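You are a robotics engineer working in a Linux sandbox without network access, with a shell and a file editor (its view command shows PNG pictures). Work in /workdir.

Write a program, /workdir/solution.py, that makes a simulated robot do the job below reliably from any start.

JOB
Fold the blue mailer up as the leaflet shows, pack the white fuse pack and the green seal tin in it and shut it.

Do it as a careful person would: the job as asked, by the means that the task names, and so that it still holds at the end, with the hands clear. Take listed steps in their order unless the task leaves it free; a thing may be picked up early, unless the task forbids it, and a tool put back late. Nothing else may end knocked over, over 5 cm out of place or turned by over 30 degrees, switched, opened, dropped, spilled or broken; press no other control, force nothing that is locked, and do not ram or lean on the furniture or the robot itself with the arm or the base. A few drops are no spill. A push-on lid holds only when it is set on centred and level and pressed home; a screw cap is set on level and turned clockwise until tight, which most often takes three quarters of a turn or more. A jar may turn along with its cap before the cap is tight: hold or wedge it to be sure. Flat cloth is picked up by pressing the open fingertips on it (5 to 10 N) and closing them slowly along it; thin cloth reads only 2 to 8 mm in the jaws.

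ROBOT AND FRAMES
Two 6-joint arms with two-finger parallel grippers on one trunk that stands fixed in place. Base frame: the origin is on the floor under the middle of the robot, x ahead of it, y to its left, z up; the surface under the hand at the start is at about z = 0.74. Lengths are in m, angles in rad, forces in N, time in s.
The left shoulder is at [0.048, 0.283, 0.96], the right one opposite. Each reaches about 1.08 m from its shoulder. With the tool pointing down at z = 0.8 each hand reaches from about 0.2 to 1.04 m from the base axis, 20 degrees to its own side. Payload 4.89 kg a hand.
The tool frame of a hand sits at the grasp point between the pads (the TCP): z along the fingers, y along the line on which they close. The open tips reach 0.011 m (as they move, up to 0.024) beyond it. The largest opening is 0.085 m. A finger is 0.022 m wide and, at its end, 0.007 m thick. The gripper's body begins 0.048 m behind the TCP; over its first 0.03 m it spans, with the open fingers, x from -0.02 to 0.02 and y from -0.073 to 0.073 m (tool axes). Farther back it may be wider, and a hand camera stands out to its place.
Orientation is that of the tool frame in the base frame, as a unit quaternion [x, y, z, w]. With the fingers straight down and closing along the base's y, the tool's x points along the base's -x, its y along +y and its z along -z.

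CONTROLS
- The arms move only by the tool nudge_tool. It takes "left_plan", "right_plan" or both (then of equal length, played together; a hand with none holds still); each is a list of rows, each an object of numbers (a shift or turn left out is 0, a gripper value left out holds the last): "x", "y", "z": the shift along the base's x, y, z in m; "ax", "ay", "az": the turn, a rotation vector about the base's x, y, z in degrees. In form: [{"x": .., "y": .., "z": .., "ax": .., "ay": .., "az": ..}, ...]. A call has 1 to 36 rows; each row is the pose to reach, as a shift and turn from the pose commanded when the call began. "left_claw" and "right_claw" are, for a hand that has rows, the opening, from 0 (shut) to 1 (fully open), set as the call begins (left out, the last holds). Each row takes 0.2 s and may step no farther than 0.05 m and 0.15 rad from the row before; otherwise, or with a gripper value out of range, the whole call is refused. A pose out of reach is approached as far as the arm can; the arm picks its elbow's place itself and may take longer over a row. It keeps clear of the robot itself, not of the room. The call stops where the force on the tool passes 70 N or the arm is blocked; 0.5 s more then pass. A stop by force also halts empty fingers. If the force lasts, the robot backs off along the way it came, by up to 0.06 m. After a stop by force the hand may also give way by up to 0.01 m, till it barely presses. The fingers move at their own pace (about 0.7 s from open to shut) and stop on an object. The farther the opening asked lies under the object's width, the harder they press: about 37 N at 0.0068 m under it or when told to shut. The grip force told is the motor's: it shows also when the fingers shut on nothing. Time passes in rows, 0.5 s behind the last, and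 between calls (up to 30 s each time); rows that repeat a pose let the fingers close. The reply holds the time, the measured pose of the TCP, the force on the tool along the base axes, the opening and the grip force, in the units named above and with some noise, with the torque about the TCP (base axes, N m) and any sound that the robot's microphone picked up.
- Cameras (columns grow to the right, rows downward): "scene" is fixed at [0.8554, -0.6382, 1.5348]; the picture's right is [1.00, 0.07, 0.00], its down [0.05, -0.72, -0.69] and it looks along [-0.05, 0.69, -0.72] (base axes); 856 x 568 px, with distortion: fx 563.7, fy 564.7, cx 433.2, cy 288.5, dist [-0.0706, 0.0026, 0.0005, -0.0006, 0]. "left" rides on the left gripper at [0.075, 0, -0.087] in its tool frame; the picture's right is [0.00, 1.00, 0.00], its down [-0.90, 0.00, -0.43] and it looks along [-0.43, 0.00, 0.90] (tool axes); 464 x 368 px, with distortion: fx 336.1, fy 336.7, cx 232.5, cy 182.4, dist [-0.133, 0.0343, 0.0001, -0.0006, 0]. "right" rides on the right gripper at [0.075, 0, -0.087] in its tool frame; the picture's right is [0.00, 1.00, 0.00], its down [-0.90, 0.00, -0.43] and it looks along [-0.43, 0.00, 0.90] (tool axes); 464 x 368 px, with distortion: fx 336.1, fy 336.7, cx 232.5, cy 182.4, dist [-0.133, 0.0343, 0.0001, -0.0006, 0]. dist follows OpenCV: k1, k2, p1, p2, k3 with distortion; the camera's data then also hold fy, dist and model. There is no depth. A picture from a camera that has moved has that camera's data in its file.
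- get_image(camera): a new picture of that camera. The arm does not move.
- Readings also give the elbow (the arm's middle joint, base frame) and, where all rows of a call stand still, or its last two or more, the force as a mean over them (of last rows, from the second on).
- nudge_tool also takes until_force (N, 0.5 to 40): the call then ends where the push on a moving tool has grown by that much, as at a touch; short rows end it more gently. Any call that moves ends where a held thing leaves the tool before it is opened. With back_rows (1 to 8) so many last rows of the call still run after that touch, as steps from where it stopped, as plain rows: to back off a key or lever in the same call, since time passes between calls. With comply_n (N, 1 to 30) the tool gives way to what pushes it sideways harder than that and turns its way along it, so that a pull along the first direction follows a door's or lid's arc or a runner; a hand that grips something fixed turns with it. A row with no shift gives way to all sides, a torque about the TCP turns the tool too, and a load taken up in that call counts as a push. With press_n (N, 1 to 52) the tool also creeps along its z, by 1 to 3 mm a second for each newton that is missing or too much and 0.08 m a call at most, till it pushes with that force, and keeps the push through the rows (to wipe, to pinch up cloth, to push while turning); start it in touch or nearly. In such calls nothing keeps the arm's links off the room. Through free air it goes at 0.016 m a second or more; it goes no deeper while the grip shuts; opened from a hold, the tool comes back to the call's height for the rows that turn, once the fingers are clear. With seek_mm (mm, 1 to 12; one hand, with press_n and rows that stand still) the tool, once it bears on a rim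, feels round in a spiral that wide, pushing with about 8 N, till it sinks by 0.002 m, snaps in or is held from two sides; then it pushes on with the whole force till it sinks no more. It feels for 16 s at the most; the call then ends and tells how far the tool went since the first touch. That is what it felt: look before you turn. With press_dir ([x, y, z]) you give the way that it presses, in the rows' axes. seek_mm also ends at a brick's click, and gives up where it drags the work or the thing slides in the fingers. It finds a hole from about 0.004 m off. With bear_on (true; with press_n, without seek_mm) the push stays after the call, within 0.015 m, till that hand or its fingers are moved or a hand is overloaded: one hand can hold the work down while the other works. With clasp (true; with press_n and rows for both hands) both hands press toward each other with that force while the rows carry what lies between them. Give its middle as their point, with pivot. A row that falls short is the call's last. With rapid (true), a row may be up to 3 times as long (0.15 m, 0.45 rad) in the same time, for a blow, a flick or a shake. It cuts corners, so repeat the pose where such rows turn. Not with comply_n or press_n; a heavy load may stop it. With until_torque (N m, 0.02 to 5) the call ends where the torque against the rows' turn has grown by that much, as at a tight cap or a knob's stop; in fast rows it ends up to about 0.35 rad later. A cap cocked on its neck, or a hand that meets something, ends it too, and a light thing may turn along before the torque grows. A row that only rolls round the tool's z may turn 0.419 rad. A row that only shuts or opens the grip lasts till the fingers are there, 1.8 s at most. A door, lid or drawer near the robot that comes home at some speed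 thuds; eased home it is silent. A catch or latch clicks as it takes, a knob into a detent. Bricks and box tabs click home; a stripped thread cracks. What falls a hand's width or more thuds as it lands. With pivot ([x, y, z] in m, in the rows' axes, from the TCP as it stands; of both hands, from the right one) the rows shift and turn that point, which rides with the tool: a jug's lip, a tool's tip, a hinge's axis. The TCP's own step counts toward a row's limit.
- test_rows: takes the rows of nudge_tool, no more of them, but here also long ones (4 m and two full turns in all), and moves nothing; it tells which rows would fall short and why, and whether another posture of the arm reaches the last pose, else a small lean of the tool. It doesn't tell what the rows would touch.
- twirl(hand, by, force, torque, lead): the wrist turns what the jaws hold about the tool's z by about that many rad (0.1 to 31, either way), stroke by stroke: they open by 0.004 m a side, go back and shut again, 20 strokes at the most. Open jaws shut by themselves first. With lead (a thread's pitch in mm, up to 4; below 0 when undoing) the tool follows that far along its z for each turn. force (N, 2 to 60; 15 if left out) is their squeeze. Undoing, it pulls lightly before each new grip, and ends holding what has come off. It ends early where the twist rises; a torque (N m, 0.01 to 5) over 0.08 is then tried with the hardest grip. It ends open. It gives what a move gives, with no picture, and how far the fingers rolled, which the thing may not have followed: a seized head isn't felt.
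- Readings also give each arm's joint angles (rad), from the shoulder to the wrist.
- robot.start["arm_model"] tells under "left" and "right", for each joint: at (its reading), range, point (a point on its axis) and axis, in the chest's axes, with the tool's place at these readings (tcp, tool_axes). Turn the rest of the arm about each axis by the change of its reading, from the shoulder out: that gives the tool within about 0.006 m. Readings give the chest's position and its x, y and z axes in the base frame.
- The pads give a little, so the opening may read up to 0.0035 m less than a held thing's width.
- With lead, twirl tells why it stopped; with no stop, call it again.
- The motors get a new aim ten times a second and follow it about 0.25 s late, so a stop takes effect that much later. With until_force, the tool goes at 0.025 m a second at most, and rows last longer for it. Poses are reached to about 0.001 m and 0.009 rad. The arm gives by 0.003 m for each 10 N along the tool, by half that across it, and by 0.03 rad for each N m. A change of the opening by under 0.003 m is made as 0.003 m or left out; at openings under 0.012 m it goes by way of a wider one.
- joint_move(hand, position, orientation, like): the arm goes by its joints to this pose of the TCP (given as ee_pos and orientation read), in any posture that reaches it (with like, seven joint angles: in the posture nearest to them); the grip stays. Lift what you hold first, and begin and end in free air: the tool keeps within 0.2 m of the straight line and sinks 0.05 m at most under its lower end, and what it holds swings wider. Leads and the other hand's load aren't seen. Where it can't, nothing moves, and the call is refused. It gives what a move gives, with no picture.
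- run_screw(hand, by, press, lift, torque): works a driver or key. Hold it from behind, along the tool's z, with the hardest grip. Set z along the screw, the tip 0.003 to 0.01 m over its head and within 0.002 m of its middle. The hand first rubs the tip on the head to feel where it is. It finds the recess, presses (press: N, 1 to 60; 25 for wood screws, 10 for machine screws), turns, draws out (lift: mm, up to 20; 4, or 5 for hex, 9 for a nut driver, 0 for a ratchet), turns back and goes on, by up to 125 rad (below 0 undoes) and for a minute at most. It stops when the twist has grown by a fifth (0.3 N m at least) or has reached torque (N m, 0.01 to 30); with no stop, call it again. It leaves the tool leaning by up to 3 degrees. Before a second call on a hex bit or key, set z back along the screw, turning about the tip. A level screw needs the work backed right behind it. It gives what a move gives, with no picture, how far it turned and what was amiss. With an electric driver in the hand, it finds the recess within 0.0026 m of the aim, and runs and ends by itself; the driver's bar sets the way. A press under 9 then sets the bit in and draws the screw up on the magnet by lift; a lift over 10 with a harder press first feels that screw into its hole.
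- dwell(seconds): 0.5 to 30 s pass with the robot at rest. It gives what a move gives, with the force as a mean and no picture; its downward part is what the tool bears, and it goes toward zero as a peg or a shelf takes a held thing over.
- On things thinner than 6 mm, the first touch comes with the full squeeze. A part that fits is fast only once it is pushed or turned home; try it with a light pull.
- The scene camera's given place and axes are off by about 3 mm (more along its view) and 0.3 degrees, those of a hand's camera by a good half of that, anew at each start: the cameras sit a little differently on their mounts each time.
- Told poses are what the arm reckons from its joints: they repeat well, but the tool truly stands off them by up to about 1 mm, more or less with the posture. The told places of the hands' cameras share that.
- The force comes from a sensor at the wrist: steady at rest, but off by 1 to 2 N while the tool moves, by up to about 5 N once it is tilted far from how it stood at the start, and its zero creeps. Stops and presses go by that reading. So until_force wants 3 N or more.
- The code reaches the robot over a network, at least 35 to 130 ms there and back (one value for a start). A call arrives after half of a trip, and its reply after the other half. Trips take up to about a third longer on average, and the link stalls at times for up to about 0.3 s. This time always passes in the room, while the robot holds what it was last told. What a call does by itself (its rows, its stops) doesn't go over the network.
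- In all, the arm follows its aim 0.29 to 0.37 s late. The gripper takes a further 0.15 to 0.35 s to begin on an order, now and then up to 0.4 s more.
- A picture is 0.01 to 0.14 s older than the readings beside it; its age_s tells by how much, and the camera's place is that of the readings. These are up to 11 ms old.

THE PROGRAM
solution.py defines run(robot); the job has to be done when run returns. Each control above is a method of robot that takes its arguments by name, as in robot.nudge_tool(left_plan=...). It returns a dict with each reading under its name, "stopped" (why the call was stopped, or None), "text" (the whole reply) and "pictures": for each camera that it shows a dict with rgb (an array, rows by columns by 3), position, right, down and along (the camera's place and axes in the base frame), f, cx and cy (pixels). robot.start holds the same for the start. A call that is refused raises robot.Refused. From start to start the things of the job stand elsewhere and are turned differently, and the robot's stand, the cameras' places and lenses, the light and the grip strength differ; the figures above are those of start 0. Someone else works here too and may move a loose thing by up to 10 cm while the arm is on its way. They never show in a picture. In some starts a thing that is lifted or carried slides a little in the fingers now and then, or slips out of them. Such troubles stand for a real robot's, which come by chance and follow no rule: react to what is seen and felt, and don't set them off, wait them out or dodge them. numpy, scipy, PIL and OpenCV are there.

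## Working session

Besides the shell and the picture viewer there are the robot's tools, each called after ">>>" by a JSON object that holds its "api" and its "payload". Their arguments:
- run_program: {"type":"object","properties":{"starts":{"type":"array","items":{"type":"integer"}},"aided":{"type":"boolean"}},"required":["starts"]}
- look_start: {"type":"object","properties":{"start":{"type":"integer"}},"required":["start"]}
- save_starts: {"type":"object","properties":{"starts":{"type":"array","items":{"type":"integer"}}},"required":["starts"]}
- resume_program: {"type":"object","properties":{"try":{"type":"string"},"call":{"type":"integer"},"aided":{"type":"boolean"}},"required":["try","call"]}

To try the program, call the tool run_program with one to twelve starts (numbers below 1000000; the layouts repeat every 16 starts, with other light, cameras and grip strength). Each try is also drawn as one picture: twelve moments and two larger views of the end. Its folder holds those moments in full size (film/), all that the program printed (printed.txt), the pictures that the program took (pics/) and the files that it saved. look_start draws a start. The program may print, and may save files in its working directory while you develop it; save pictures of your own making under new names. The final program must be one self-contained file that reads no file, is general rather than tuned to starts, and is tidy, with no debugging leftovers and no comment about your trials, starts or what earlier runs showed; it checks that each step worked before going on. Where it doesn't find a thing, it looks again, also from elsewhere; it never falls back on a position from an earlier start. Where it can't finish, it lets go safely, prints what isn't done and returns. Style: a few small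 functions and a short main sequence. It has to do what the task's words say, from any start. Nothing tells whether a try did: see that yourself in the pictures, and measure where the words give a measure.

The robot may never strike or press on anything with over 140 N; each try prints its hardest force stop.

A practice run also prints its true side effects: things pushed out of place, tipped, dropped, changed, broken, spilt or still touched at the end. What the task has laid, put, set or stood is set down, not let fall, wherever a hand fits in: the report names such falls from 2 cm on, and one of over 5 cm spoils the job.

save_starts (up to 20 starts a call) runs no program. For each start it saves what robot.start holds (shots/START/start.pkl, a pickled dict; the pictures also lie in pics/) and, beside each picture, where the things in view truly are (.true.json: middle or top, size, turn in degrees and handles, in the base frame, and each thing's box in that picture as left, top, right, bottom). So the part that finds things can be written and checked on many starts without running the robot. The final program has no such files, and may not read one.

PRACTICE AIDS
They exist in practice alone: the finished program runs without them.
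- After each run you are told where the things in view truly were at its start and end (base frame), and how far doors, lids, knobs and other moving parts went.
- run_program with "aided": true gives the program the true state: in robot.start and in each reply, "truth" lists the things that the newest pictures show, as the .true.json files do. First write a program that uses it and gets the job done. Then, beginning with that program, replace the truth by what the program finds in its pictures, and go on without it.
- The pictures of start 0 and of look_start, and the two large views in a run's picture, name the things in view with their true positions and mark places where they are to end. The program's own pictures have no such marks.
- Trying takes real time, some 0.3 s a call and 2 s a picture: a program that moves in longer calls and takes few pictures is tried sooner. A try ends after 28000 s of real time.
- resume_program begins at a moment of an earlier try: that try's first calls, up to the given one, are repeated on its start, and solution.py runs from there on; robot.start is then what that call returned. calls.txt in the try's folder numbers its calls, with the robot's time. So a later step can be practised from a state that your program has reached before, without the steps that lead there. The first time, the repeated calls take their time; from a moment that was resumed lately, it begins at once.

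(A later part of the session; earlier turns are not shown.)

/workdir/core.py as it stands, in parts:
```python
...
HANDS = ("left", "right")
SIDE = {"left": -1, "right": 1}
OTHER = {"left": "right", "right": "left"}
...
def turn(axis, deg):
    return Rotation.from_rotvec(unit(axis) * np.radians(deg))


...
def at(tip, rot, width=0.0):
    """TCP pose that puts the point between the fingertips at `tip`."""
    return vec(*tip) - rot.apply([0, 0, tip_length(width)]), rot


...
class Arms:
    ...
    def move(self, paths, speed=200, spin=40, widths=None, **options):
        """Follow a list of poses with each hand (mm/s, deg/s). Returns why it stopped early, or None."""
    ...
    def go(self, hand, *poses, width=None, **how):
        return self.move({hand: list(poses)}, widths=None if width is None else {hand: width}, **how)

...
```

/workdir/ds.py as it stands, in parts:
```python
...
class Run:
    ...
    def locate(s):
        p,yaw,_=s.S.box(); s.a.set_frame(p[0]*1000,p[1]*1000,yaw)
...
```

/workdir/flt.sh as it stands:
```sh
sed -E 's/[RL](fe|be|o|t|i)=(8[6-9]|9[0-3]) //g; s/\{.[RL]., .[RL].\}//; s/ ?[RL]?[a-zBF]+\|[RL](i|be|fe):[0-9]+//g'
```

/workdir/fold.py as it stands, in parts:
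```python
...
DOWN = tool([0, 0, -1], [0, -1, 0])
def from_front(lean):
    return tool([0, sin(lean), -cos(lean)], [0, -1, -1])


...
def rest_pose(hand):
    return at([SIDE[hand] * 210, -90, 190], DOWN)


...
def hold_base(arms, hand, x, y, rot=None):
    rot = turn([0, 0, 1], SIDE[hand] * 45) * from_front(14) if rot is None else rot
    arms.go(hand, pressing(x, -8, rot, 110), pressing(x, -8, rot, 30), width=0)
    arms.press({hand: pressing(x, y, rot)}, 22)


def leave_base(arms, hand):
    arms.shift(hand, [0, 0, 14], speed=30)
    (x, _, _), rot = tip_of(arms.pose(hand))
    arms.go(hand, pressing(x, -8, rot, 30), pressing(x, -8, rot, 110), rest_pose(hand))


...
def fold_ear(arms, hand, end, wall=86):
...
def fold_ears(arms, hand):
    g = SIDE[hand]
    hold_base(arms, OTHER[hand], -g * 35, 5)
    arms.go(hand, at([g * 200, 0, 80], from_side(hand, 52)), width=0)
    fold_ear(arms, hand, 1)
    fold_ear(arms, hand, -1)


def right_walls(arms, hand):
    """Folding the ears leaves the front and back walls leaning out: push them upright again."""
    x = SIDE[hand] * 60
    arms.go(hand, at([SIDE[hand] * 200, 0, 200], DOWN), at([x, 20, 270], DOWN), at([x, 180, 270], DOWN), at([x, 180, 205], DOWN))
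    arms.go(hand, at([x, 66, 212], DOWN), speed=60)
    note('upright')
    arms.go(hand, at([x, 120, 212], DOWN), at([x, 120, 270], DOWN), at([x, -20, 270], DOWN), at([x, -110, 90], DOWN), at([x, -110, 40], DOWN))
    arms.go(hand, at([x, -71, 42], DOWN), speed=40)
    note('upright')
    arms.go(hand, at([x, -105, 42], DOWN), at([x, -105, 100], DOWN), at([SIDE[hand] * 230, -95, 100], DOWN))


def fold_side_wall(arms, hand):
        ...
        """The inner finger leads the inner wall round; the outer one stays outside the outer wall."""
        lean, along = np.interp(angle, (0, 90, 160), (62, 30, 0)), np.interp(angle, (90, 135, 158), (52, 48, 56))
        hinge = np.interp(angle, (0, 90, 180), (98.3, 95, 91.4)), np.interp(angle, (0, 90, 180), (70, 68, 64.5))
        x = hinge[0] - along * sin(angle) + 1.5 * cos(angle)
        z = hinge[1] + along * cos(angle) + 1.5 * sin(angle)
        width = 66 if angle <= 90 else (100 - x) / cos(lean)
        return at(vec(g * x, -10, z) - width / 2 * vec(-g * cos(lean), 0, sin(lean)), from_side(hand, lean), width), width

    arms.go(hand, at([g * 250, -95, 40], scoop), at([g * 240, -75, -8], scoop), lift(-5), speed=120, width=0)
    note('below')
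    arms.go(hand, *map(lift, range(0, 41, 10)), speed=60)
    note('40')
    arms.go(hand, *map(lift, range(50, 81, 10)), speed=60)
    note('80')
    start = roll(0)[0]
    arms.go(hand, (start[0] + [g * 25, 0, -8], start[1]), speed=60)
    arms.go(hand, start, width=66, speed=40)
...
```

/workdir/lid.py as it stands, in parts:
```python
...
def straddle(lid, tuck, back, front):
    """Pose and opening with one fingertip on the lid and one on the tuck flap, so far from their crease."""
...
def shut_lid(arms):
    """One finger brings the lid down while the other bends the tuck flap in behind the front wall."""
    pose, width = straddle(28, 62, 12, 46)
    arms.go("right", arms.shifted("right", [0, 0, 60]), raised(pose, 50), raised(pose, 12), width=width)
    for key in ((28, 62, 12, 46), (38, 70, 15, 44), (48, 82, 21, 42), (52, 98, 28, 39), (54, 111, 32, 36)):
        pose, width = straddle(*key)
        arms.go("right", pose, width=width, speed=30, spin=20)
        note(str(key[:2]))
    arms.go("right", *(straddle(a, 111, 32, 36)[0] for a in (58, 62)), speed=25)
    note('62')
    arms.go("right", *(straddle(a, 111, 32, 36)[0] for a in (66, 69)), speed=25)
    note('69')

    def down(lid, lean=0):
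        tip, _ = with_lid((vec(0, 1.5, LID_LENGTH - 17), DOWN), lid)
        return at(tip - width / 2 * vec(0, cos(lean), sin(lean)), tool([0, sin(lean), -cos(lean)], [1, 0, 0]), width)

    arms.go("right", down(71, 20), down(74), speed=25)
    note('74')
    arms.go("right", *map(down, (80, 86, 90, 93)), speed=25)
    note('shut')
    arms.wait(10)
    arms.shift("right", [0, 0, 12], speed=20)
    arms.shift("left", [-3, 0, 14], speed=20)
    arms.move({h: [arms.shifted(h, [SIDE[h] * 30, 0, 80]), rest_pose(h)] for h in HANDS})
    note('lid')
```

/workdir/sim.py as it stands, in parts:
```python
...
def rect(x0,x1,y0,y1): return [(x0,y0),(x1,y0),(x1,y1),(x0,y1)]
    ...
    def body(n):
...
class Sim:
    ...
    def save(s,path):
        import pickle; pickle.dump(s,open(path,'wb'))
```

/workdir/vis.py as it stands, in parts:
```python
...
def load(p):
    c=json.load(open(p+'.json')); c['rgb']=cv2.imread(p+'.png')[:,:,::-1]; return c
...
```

View /workdir/view/a.png

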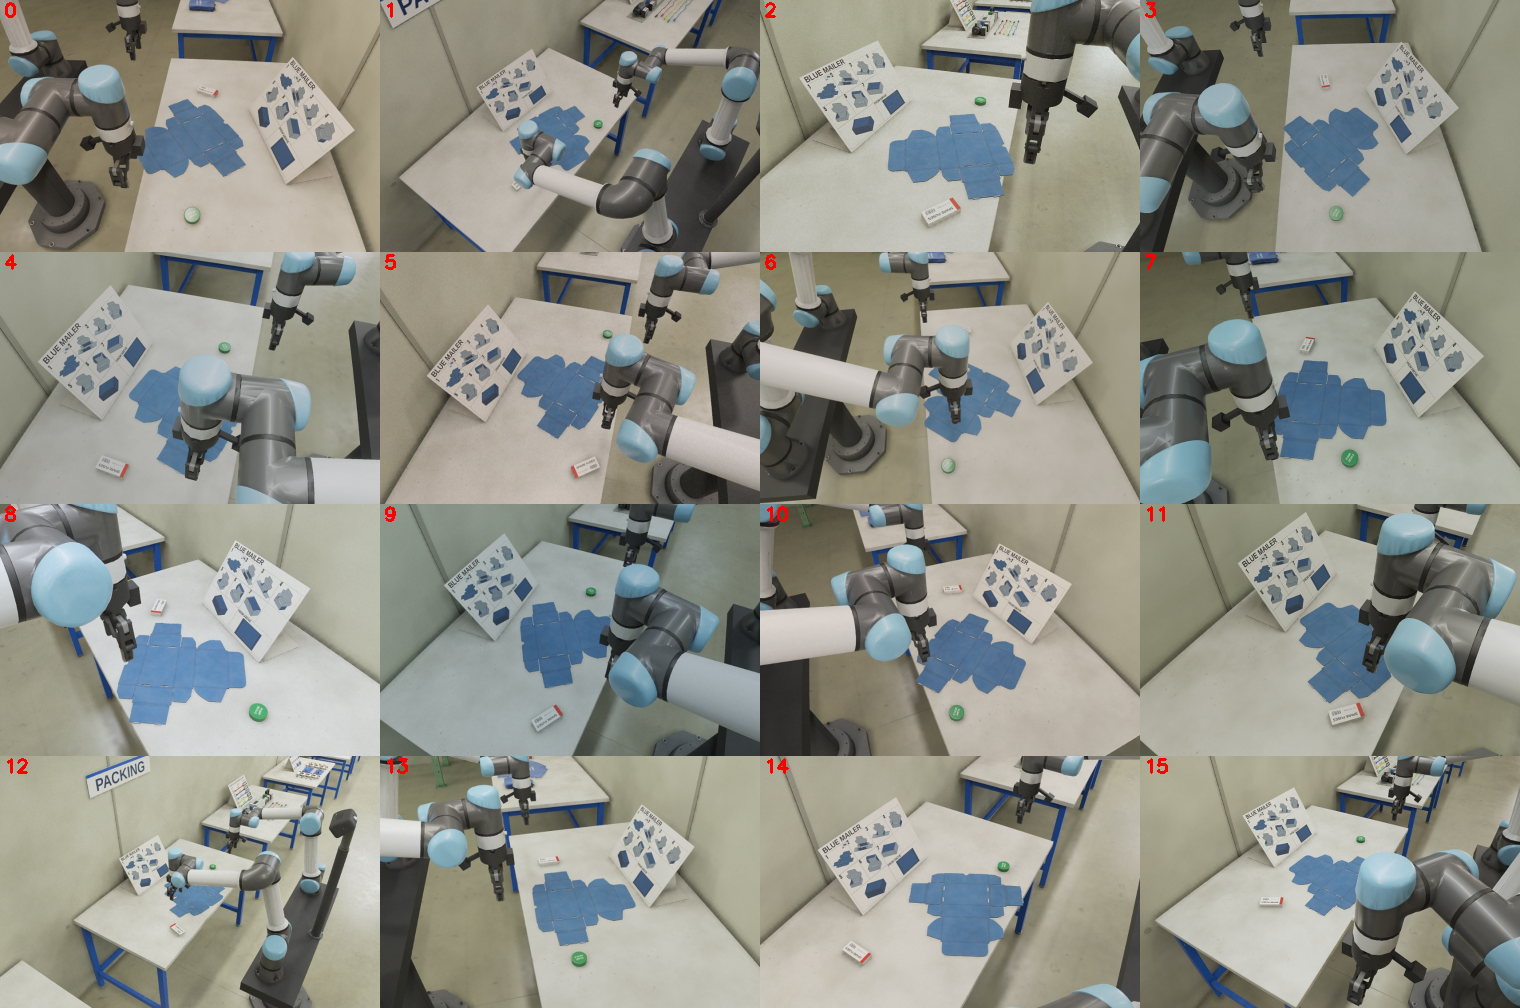

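```bash
cd /workdir && cat > lay.py <<'E'
import json,numpy as np,cv2,pickle,vis
ims=[]
for i in range(16):
    T={}
    for c in ('scene','left','right'):
        for t in json.load(open(f'shots/{i}/pics/000_{c}.true.json'))['things']: T[t['name']]=t
    st=pickle.load(open(f'shots/{i}/start.pkl','rb'))
    print(i,*[(n[:5],np.round(np.array(T[n]['centre'][:2])*1000).astype(int).tolist(),int(T[n]['yaw'])) for n in ('blue mailer','white fuse pack','green seal tin') if n in T],[n for n in T if 'mailer' not in n and 'tin' not in n and 'pack' not in n], np.round(st['chest position'],3), np.round(np.array(st['left_ee_pos']),2), np.round(st['right_ee_pos'],2))
    c=vis.load(f'shots/{i}/pics/000_scene'); im=vis.rect(c,(0,0),0,(.45,1.4),(-.7,.7),.004,.741)[:,:,::-1].copy()
    for x in (.575,.765,1.03): cv2.line(im,(int((x-.45)/.004),0),(int((x-.45)/.004),350),(0,0,255),1)
    cv2.circle(im,(int((.765-.45)/.004),175),63,(0,200,255),1); cv2.putText(im,str(i),(4,16),0,.6,(0,0,255),2); ims.append(im)
ims+=[im*0]*2
cv2.imwrite('view/a.png',np.vstack([np.hstack(ims[i:i+6]) for i in range(0,18,6)]))
E
python3 lay.py
```

```text
0 ('blue ', [848, 99], 125) ('white', [860, 373], 157) ('green', [828, -282], -148) [] [ 0.   -0.    0.96] [0.57 0.24 1.04] [ 0.66 -0.27  0.99]
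1 ('blue ', [876, -17], 71) ('white', [774, 336], 82) ('green', [655, -207], 48) [] [-0.    0.    0.96] [0.67 0.32 0.98] [ 0.55 -0.24  0.99]
2 ('blue ', [760, 46], -66) ('white', [774, 350], 48) ('green', [800, -289], 148) [] [ 0.   -0.    0.96] [0.58 0.35 1.02] [ 0.57 -0.21  1.02]
3 ('blue ', [762, -128], -49) ('white', [778, 302], 98) ('green', [804, -399], -124) [] [0.   0.   0.96] [0.53 0.19 1.07] [ 0.6  -0.36  1.08]
4 ('blue ', [727, 85], -105) ('white', [962, 362], -3) ('green', [719, -257], 127) [] [-0.   -0.    0.96] [0.68 0.35 1.02] [ 0.55 -0.12  0.99]
5 ('blue ', [772, -91], -108) ('white', [659, 230], -142) ('green', [697, -495], 142) [] [-0.   -0.    0.96] [0.62 0.12 1.  ] [ 0.53 -0.26  1.01]
6 ('blue ', [814, -127], 140) ('white', [825, 283], 8) ('green', [652, -491], 42) [] [-0.   -0.    0.96] [0.62 0.16 0.98] [ 0.68 -0.39  1.  ]
7 ('blue ', [742, 28], -112) ('white', [817, 351], -121) ('green', [814, -238], 40) [] [-0.   -0.    0.96] [0.6  0.35 0.98] [ 0.61 -0.23  0.97]
8 ('blue ', [757, -9], -127) ('white', [910, 285], 46) ('green', [906, -343], -154) [] [0.   0.   0.96] [0.55 0.27 1.07] [ 0.59 -0.2   1.08]
9 ('blue ', [868, -32], 127) ('white', [705, 282], 61) ('green', [825, -389], 158) [] [-0.   -0.    0.96] [0.54 0.15 1.  ] [ 0.64 -0.3   1.02]
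10 ('blue ', [772, -47], -142) ('white', [913, 344], 168) ('green', [653, -330], -129) [] [0.   0.   0.96] [0.71 0.25 0.98] [ 0.58 -0.22  1.02]
11 ('blue ', [745, 27], -107) ('white', [696, 272], 47) ('green', [741, -287], 43) [] [0.   0.   0.96] [0.64 0.23 1.05] [ 0.72 -0.24  0.98]
12 ('blue ', [732, 22], -105) ('white', [683, 366], 163) ('green', [833, -379], 125) [] [ 0.   -0.    0.96] [0.68 0.36 1.03] [ 0.62 -0.26  1.04]
13 ('blue ', [750, -7], -93) ('white', [749, 314], 180) ('green', [734, -315], -176) [] [-0.    0.    0.96] [0.65 0.32 0.99] [ 0.51 -0.23  1.04]
14 ('blue ', [791, -71], 27) ('white', [986, 371], -4) ('green', [720, -294], 106) [] [-0.    0.    0.96] [0.39 0.6  1.08] [ 0.68 -0.32  1.02]
15 ('blue ', [719, 39], -97) ('white', [934, 320], 29) ('green', [795, -352], 110) [] [0.   0.   0.96] [0.38 0.62 1.06] [ 0.58 -0.25  1.01]
```

View /workdir/view/a.png

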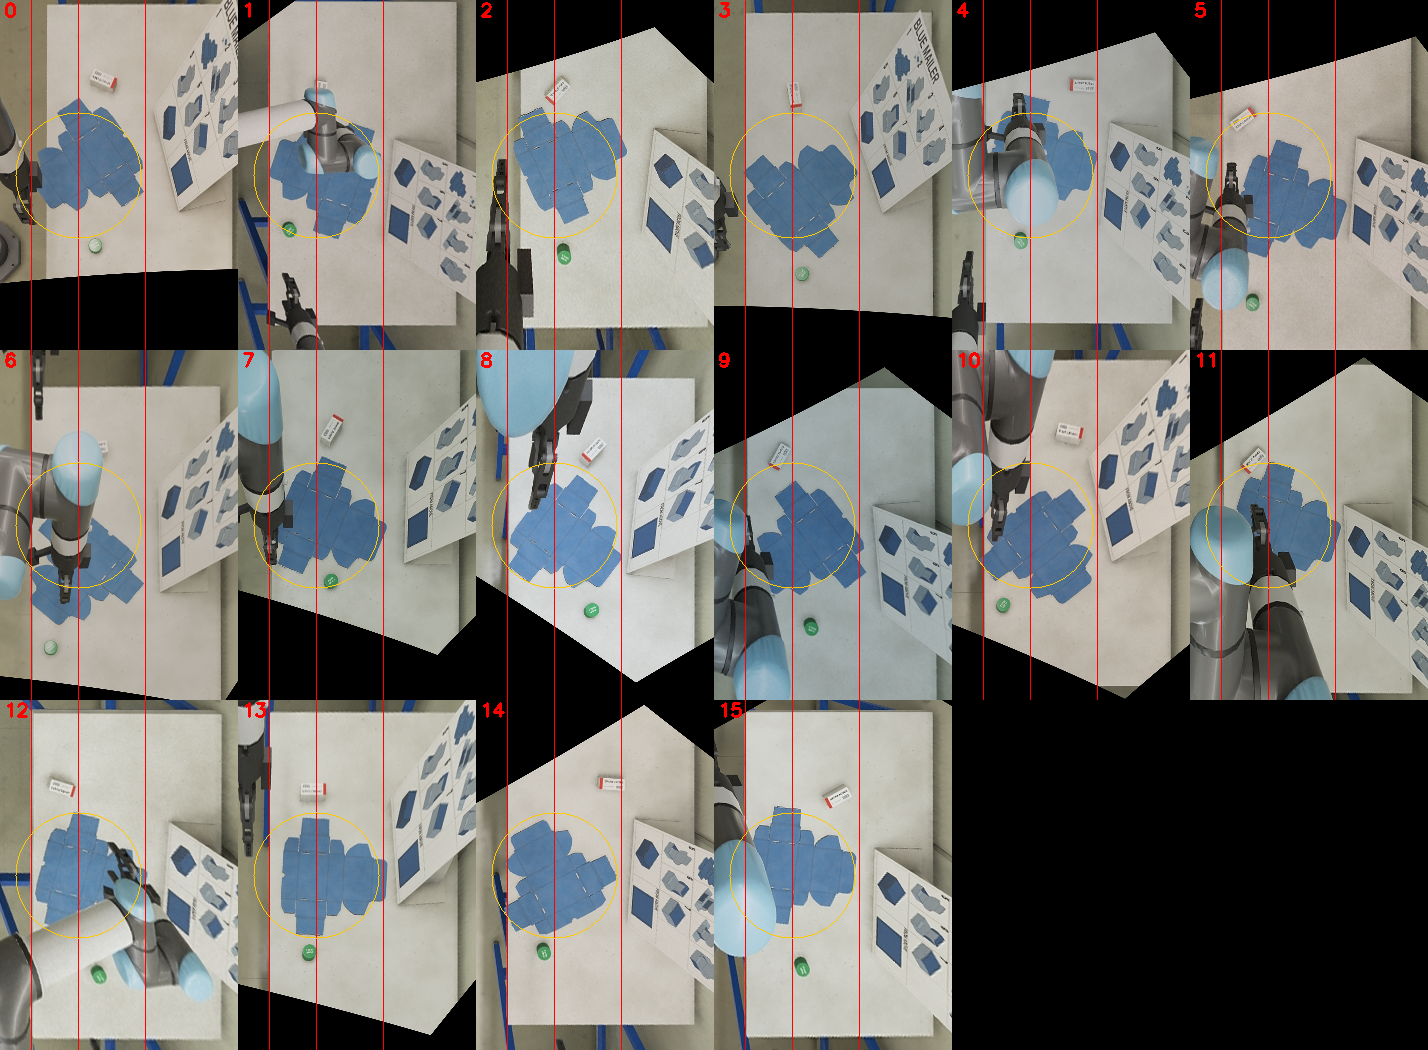

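```bash
cd /workdir && python3 - <<'E'
s=open('fold.py').read()
s=s.replace('''    return at([SIDE[hand] * 210, -90, 190], DOWN)
''','''    return at([SIDE[hand] * 190, -105, 290], turn([0, 0, 1], SIDE[hand] * 57) * from_front(30))


def rest(arms):
    arms.move({h: [rest_pose(h)] for h in HANDS}, widths={h: 0 for h in HANDS})
''')
s=s.replace('''    fold_ear(arms, hand, -1)
''','''    fold_ear(arms, hand, -1)
    arms.go(hand, rest_pose(hand))
    leave_base(arms, OTHER[hand])
''')
s=s.replace('''    x = SIDE[hand] * 60
    arms.go(hand, at([SIDE[hand] * 200, 0, 200], DOWN), at([x, 20, 270], DOWN),''','''    x = SIDE[hand] * 60
    hold_base(arms, OTHER[hand], -SIDE[hand] * 35, 5)
    arms.go(hand, at([x, 20, 270], DOWN),''')
s=s.replace('''at([x, -105, 100], DOWN), at([SIDE[hand] * 230, -95, 100], DOWN))
''','''at([x, -105, 100], DOWN), rest_pose(hand))
    leave_base(arms, OTHER[hand])
''')
s=s.replace('''    arms.go(hand, at([g * 250, -95, 40], scoop)''','''    hold_base(arms, OTHER[hand], -g * 35, 5)
    arms.go(hand, at([g * 250, -95, 40], scoop)''')
open('fold.py','w').write(s)
s=open('lid.py').read()
s=s.replace("(54, 111, 32, 36)","(54, 116, 32, 36)").replace("straddle(a, 111,","straddle(a, 116,")
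open('lid.py','w').write(s)
E
cat > t5.py <<'E'
from ds import *
from fold import *
from lid import *
r=Run(None); a=r.a; r.only=()
n=fold.note; fold.note=lambda t:0
rest(a); n('rest')
for f,args in ((fold_back_wall,()),(fold_front_wall,()),(fold_ears,('right',)),(fold_ears,('left',)),(right_walls,('left',)),(fold_side_wall,('left',)),(fold_side_wall,('right',)),(push_in,('right',70)),(fold_wing,('right',)),(fold_wing,('left',)),(hold_box,()),(fold_tuck,()),(shut_lid,())):
    f(a,*args); n(f.__name__)
    if f is push_in: r.S.m.body('base').mass[0]+=.15
    if f not in (hold_box,fold_tuck): r.locate(); r.S.save(f'view/{f.__name__}{"_"+args[0] if args else ""}.pk')
E
time python3 t5.py | sh flt.sh
```

```text
rest       | box [-0. -0.] 0.0 t0  
       
fold_back_wall B=91 | box [-0.5  0.6] 0.1 t0  
       r.fing-|Rw:2 l.pad+|base:11 l.pad-|base:11 r.pad-|Rw:3 r.pad+|Rw:2 r.fing+|Rw:2 r.pad+|lid:9 r.pad-|lid:4 r.pad-|B:5 l.bbox|lid:3 r.pad+|B:16
fold_front_wall F=98 B=87 | box [ 0.2 -0.2] 0.2 t0  
       l.bbox|lid:1 l.pad+|base:11 l.pad-|base:11 r.pad+|F:5 r.pad-|F:5
fold_ears F=86 B=83 Rfe=98 Rbe=98 | box [-0.3 -0.1] 0.4 t0  
       l.pad+|base:11 l.pad-|base:11 r.pad+|Rbe:2 r.pad+|Rfe:3
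fold_ears F=85 B=82 Rfe=98 Rbe=98 Lfe=98 Lbe=97 | box [ 0.2 -0.2] 0.3 t0  
       r.pad+|base:11 r.pad-|base:11 l.fing-|Lbe:1 l.pad-|Lbe:2 l.pad-|Lfe:2
right_walls F=90 B=90 Rfe=98 Rbe=98 Lfe=98 Lbe=97 | box [ 0.1 -0.1] 0.3 t0  
       r.pad+|base:11 r.pad-|base:11 l.pad+|F:1 l.pad-|F:1
fold_side_wall F=89 B=87 Rfe=98 Rbe=98 | box [ 0.3 -0.4] 0.6 t0 {'L'} 
       r.pad+|base:11 r.pad-|base:11 l.fing-|Li:2 l.pad-|Li:38 l.pad+|Lo:38 l.pad+|Lt:11
fold_side_wall F=89 B=86 | box [-0.2  0.1] 0.6 t0  
       l.pad+|base:11 l.pad-|base:11 r.fing+|Ri:2 r.pad+|Ri:36 r.pad-|Ro:38 r.pad-|Rt:11
push_in   F=89 B=85 | box [ 0.  70.2] 0.6 t0  
       
fold_wing F=89 B=88 Rw=91 | box [-1.  -0.2] 0.5 t0  
       l.pad+|tuck:16 l.pad+|lid:26 l.pad-|lid:30 l.pad-|tuck:16 r.pad+|Rw:4
fold_wing F=89 B=88 Rw=91 Lw=91 | box [ 0.9 -0.1] 0.6 t0  
       r.pad+|lid:30 r.pad-|lid:26 r.pad+|tuck:16 r.pad-|tuck:15 l.pad-|Lw:4
hold_box  F=89 B=87 Rw=91 Lw=91 | box [ 0. -0.] 0.7 t0  
       l.pad+|Lt:12 l.pad-|Lt:11
fold_tuck F=89 B=89 lid=25 tuck=52 Rw=91 Lw=91 | box [ 2.6 -1.1] 0.1 t0  
       l.pad+|Lt:15 l.pad-|Lt:12 r.pad-|tuck:42 r.pad+|tuck:41
shut_lid  F=83 B=87 lid=95 tuck=83 Rw=91 Lw=91 | box [ 2.7 -0.7] -0.0 t0  
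       l.pad+|Lt:8 l.pad-|Lt:13 r.pad+|tuck:6 r.pad-|lid:4 F|tuck:4
real	0m58.675s
user	0m58.539s
sys	0m0.137s
```

```bash
cd /workdir; ls; cat core.py drag.py
```

```text
__pycache__
cage.py
core.py
dev.py
devr.py
drag.py
ds.py
flt.sh
fold.py
geo.py
grip_view.py
kin.py
lay.py
lid.py
lid_A.py
pack.py
pics
runs
shots
sim.py
solution.py
start0
t.py
t2.py
t3.py
t4.py
t5.py
view
vis.py
import re

import numpy as np
from scipy.spatial.transform import Rotation

TABLE_Z = 740.0
HANDS = ("left", "right")
SIDE = {"left": -1, "right": 1}
OTHER = {"left": "right", "right": "left"}
OPEN = 85.0


class Trouble(Exception):
    """A step did not work out."""


def vec(*a):
    return np.array(a, float)


def unit(v):
    return np.asarray(v, float) / np.linalg.norm(v)


def sin(deg):
    return np.sin(np.radians(deg))


def cos(deg):
    return np.cos(np.radians(deg))


def turn(axis, deg):
    return Rotation.from_rotvec(unit(axis) * np.radians(deg))


def tool(z, camera):
    """Orientation with the fingers along z and the hand's camera on the side of `camera`."""
    z = unit(z)
    y = unit(np.cross(z, camera))
    return Rotation.from_matrix(np.c_[np.cross(y, z), y, z])


def tip_length(width):
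    """How far the fingertips reach beyond the TCP at this opening."""
    return np.sqrt(57.0 ** 2 - (width / 2 - 6.3) ** 2) - 32.5


def at(tip, rot, width=0.0):
    """TCP pose that puts the point between the fingertips at `tip`."""
    return vec(*tip) - rot.apply([0, 0, tip_length(width)]), rot


def tip_of(pose, width=0.0):
    return pose[0] + pose[1].apply([0, 0, tip_length(width)]), pose[1]


def raised(pose, by):
    return pose[0] + [0, 0, by], pose[1]


class Arms:
    """Both hands, driven in mm in a frame that lies on the table (by default the mailer's)."""

    def __init__(self, robot):
        self.robot = robot
        self.reply = robot.start
        self.aim = {h: self.measured(h) for h in HANDS}
        self.set_frame(0, 0, 0)

    def set_frame(self, x, y, yaw):
        self.origin, self.axes = vec(x, y, TABLE_Z), turn([0, 0, 1], yaw)

    def measured(self, hand):
        return 1000 * vec(*self.reply[hand + "_ee_pos"]), Rotation.from_quat(self.reply[hand + "_orientation"])

    def local(self, pose):
        return self.axes.inv().apply(pose[0] - self.origin), self.axes.inv() * pose[1]

    def pose(self, hand):
        return self.local(self.aim[hand])

    def width(self, hand):
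        return 1000 * self.reply[hand + "_grip_width"]

    def force(self, hand):
        return self.axes.inv().apply(self.reply[hand + "_contact_force"])

    def rows(self, paths, speed, spin):
        """Split paths of equal length into steps that both hands take together."""
        last, rows = {h: self.aim[h] for h in paths}, []
        for poses in zip(*paths.values()):
            goal = {h: (self.origin + self.axes.apply(p), self.axes * r) for h, (p, r) in zip(paths, poses)}
            way = {h: (goal[h][0] - last[h][0], (goal[h][1] * last[h][1].inv()).as_rotvec()) for h in paths}
            n = int(max(max(np.linalg.norm(d) / speed, np.degrees(np.linalg.norm(w)) / spin) for d, w in way.values()) * 5) + 1
            rows += [{h: (last[h][0] + d * k / n, Rotation.from_rotvec(w * k / n) * last[h][1]) for h, (d, w) in way.items()}
                     for k in range(1, n + 1)]
            last = goal
        return rows

    def play(self, rows, widths, options):
        """One call of the robot. Returns how many rows are done and why it stopped, if it did."""
        args = {h + "_claw": float(w / OPEN) for h, w in widths.items()}
        for h in rows[0]:
            p0, r0 = self.aim[h]
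            steps = [np.r_[(row[h][0] - p0) / 1000, (row[h][1] * r0.inv()).as_rotvec(degrees=True)] for row in rows]
            args[h + "_plan"] = [dict(zip(("x", "y", "z", "ax", "ay", "az"), s.tolist())) for s in steps]
        self.reply = self.robot.nudge_tool(**args, **options)
        stop = self.reply["stopped"] or next((f"{k}: {v}" for k, v in self.reply.items() if "out of reach" in k), None)
        if not stop:
            self.aim.update(rows[-1])
            return len(rows), None
        self.aim = {h: self.measured(h) for h in HANDS}
        row = re.search(r"row (\d+)", stop)
        return int(row.group(1)) - 1 if row else 0, stop

    def move(self, paths, speed=200, spin=40, widths=None, **options):
        """Follow a list of poses with each hand (mm/s, deg/s). Returns why it stopped early, or None."""
        n = max(map(len, paths.values()))
        rows = self.rows({h: p + p[-1:] * (n - len(p)) for h, p in paths.items()}, speed, spin)
        standing = dict(self.aim)
        while rows:
            done, stop = self.play(rows[:36], widths or {}, options)
            rows = rows[done:]
            if stop and "left the tool" not in stop:
                print('   STOP', stop[:200]) if 'until_force' not in options else 0
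                return stop
            if stop:
                print('   (resumed)')
                rows = [standing | row for row in rows]
                rows = self.rows({h: [self.local(rows[0][h])] for h in HANDS}, speed, spin) + rows[1:]
        return None

    def go(self, hand, *poses, width=None, **how):
        return self.move({hand: list(poses)}, widths=None if width is None else {hand: width}, **how)

    def shifted(self, hand, by):
        p, r = self.pose(hand)
        return p + by, r

    def shift(self, hand, by, **how):
        return self.go(hand, self.shifted(hand, by), **how)

    def grip(self, widths):
        """Set the openings and wait for the fingers."""
        self.move({h: [self.pose(h)] * 4 for h in widths}, widths=widths)

    def wait(self, seconds):
        self.reply = self.robot.dwell(seconds=seconds)

    def press(self, poses, force=20.0):
        """Bring the fingers down to poses that touch something, and lean on it."""
        self.move({h: [(p + [0, 0, 6], r)] for h, (p, r) in poses.items()}, speed=100)
        free = {h: self.force(h)[2] for h in poses}
        self.move({h: [(p - [0, 0, force / 4], r)] for h, (p, r) in poses.items()}, speed=20)
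        for _ in range(3):
            missing = {h: force - (self.force(h)[2] - free[h]) for h in poses}
            if max(map(abs, missing.values())) < 4:
                break
            self.move({h: [self.shifted(h, [0, 0, -np.clip(m / 3, -4, 4)])] for h, m in missing.items()}, speed=20)
from core import *
import fold
ARM_BASE = {"left": vec(60, 420), "right": vec(60, -420)}
PIVOT = vec(0, 55)


def wrap(deg):
    return (deg + 180) % 360 - 180


def spun(v, deg):
    return turn([0, 0, 1], deg).apply([v[0], v[1], 0])[:2]


def stand_by(arms):
    arms.set_frame(0, 0, 0)
    arms.move({h: [at([560, -SIDE[h] * 220, 190], tool([0, 0, -1], [-1, 0, 0]))] for h in HANDS})


def drag_blank(arms, centre, shift, angle, force=16, speed=50):
    """Press on the blank either side of `centre` and move the two fingers as one."""
    def poses(k, z):
        out = {}
        for h in HANDS:
            xy = centre + k * shift + spun([0, -SIDE[h] * 100], (k - 0.5) * angle)
            away = unit(xy - ARM_BASE[h])
            rot = tool([*away * sin(12), -cos(12)], [*-away, 0])
            out[h] = at(vec(*xy, z) - rot.apply([11, 0, 0]) * [0, 0, 1], rot)
        return out

    arms.set_frame(0, 0, 0)
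    arms.move({h: [p] for h, p in poses(0, 50).items()}, widths={"left": 0, "right": 0})
    arms.press(poses(0, 3), force)
    sink = {h: arms.pose(h)[0] - p[0] for h, p in poses(0, 3).items()}
    way = [poses(k, 3) for k in np.linspace(0, 1, int(abs(angle) / 10) + 2)]
    arms.move({h: [(w[h][0] + sink[h], w[h][1]) for w in way] for h in HANDS}, speed=speed)
    fold.note('dragged')
    arms.move({h: [p] for h, p in poses(1, 8).items()}, speed=40)
    arms.move({h: [p] for h, p in poses(1, 50).items()})
```

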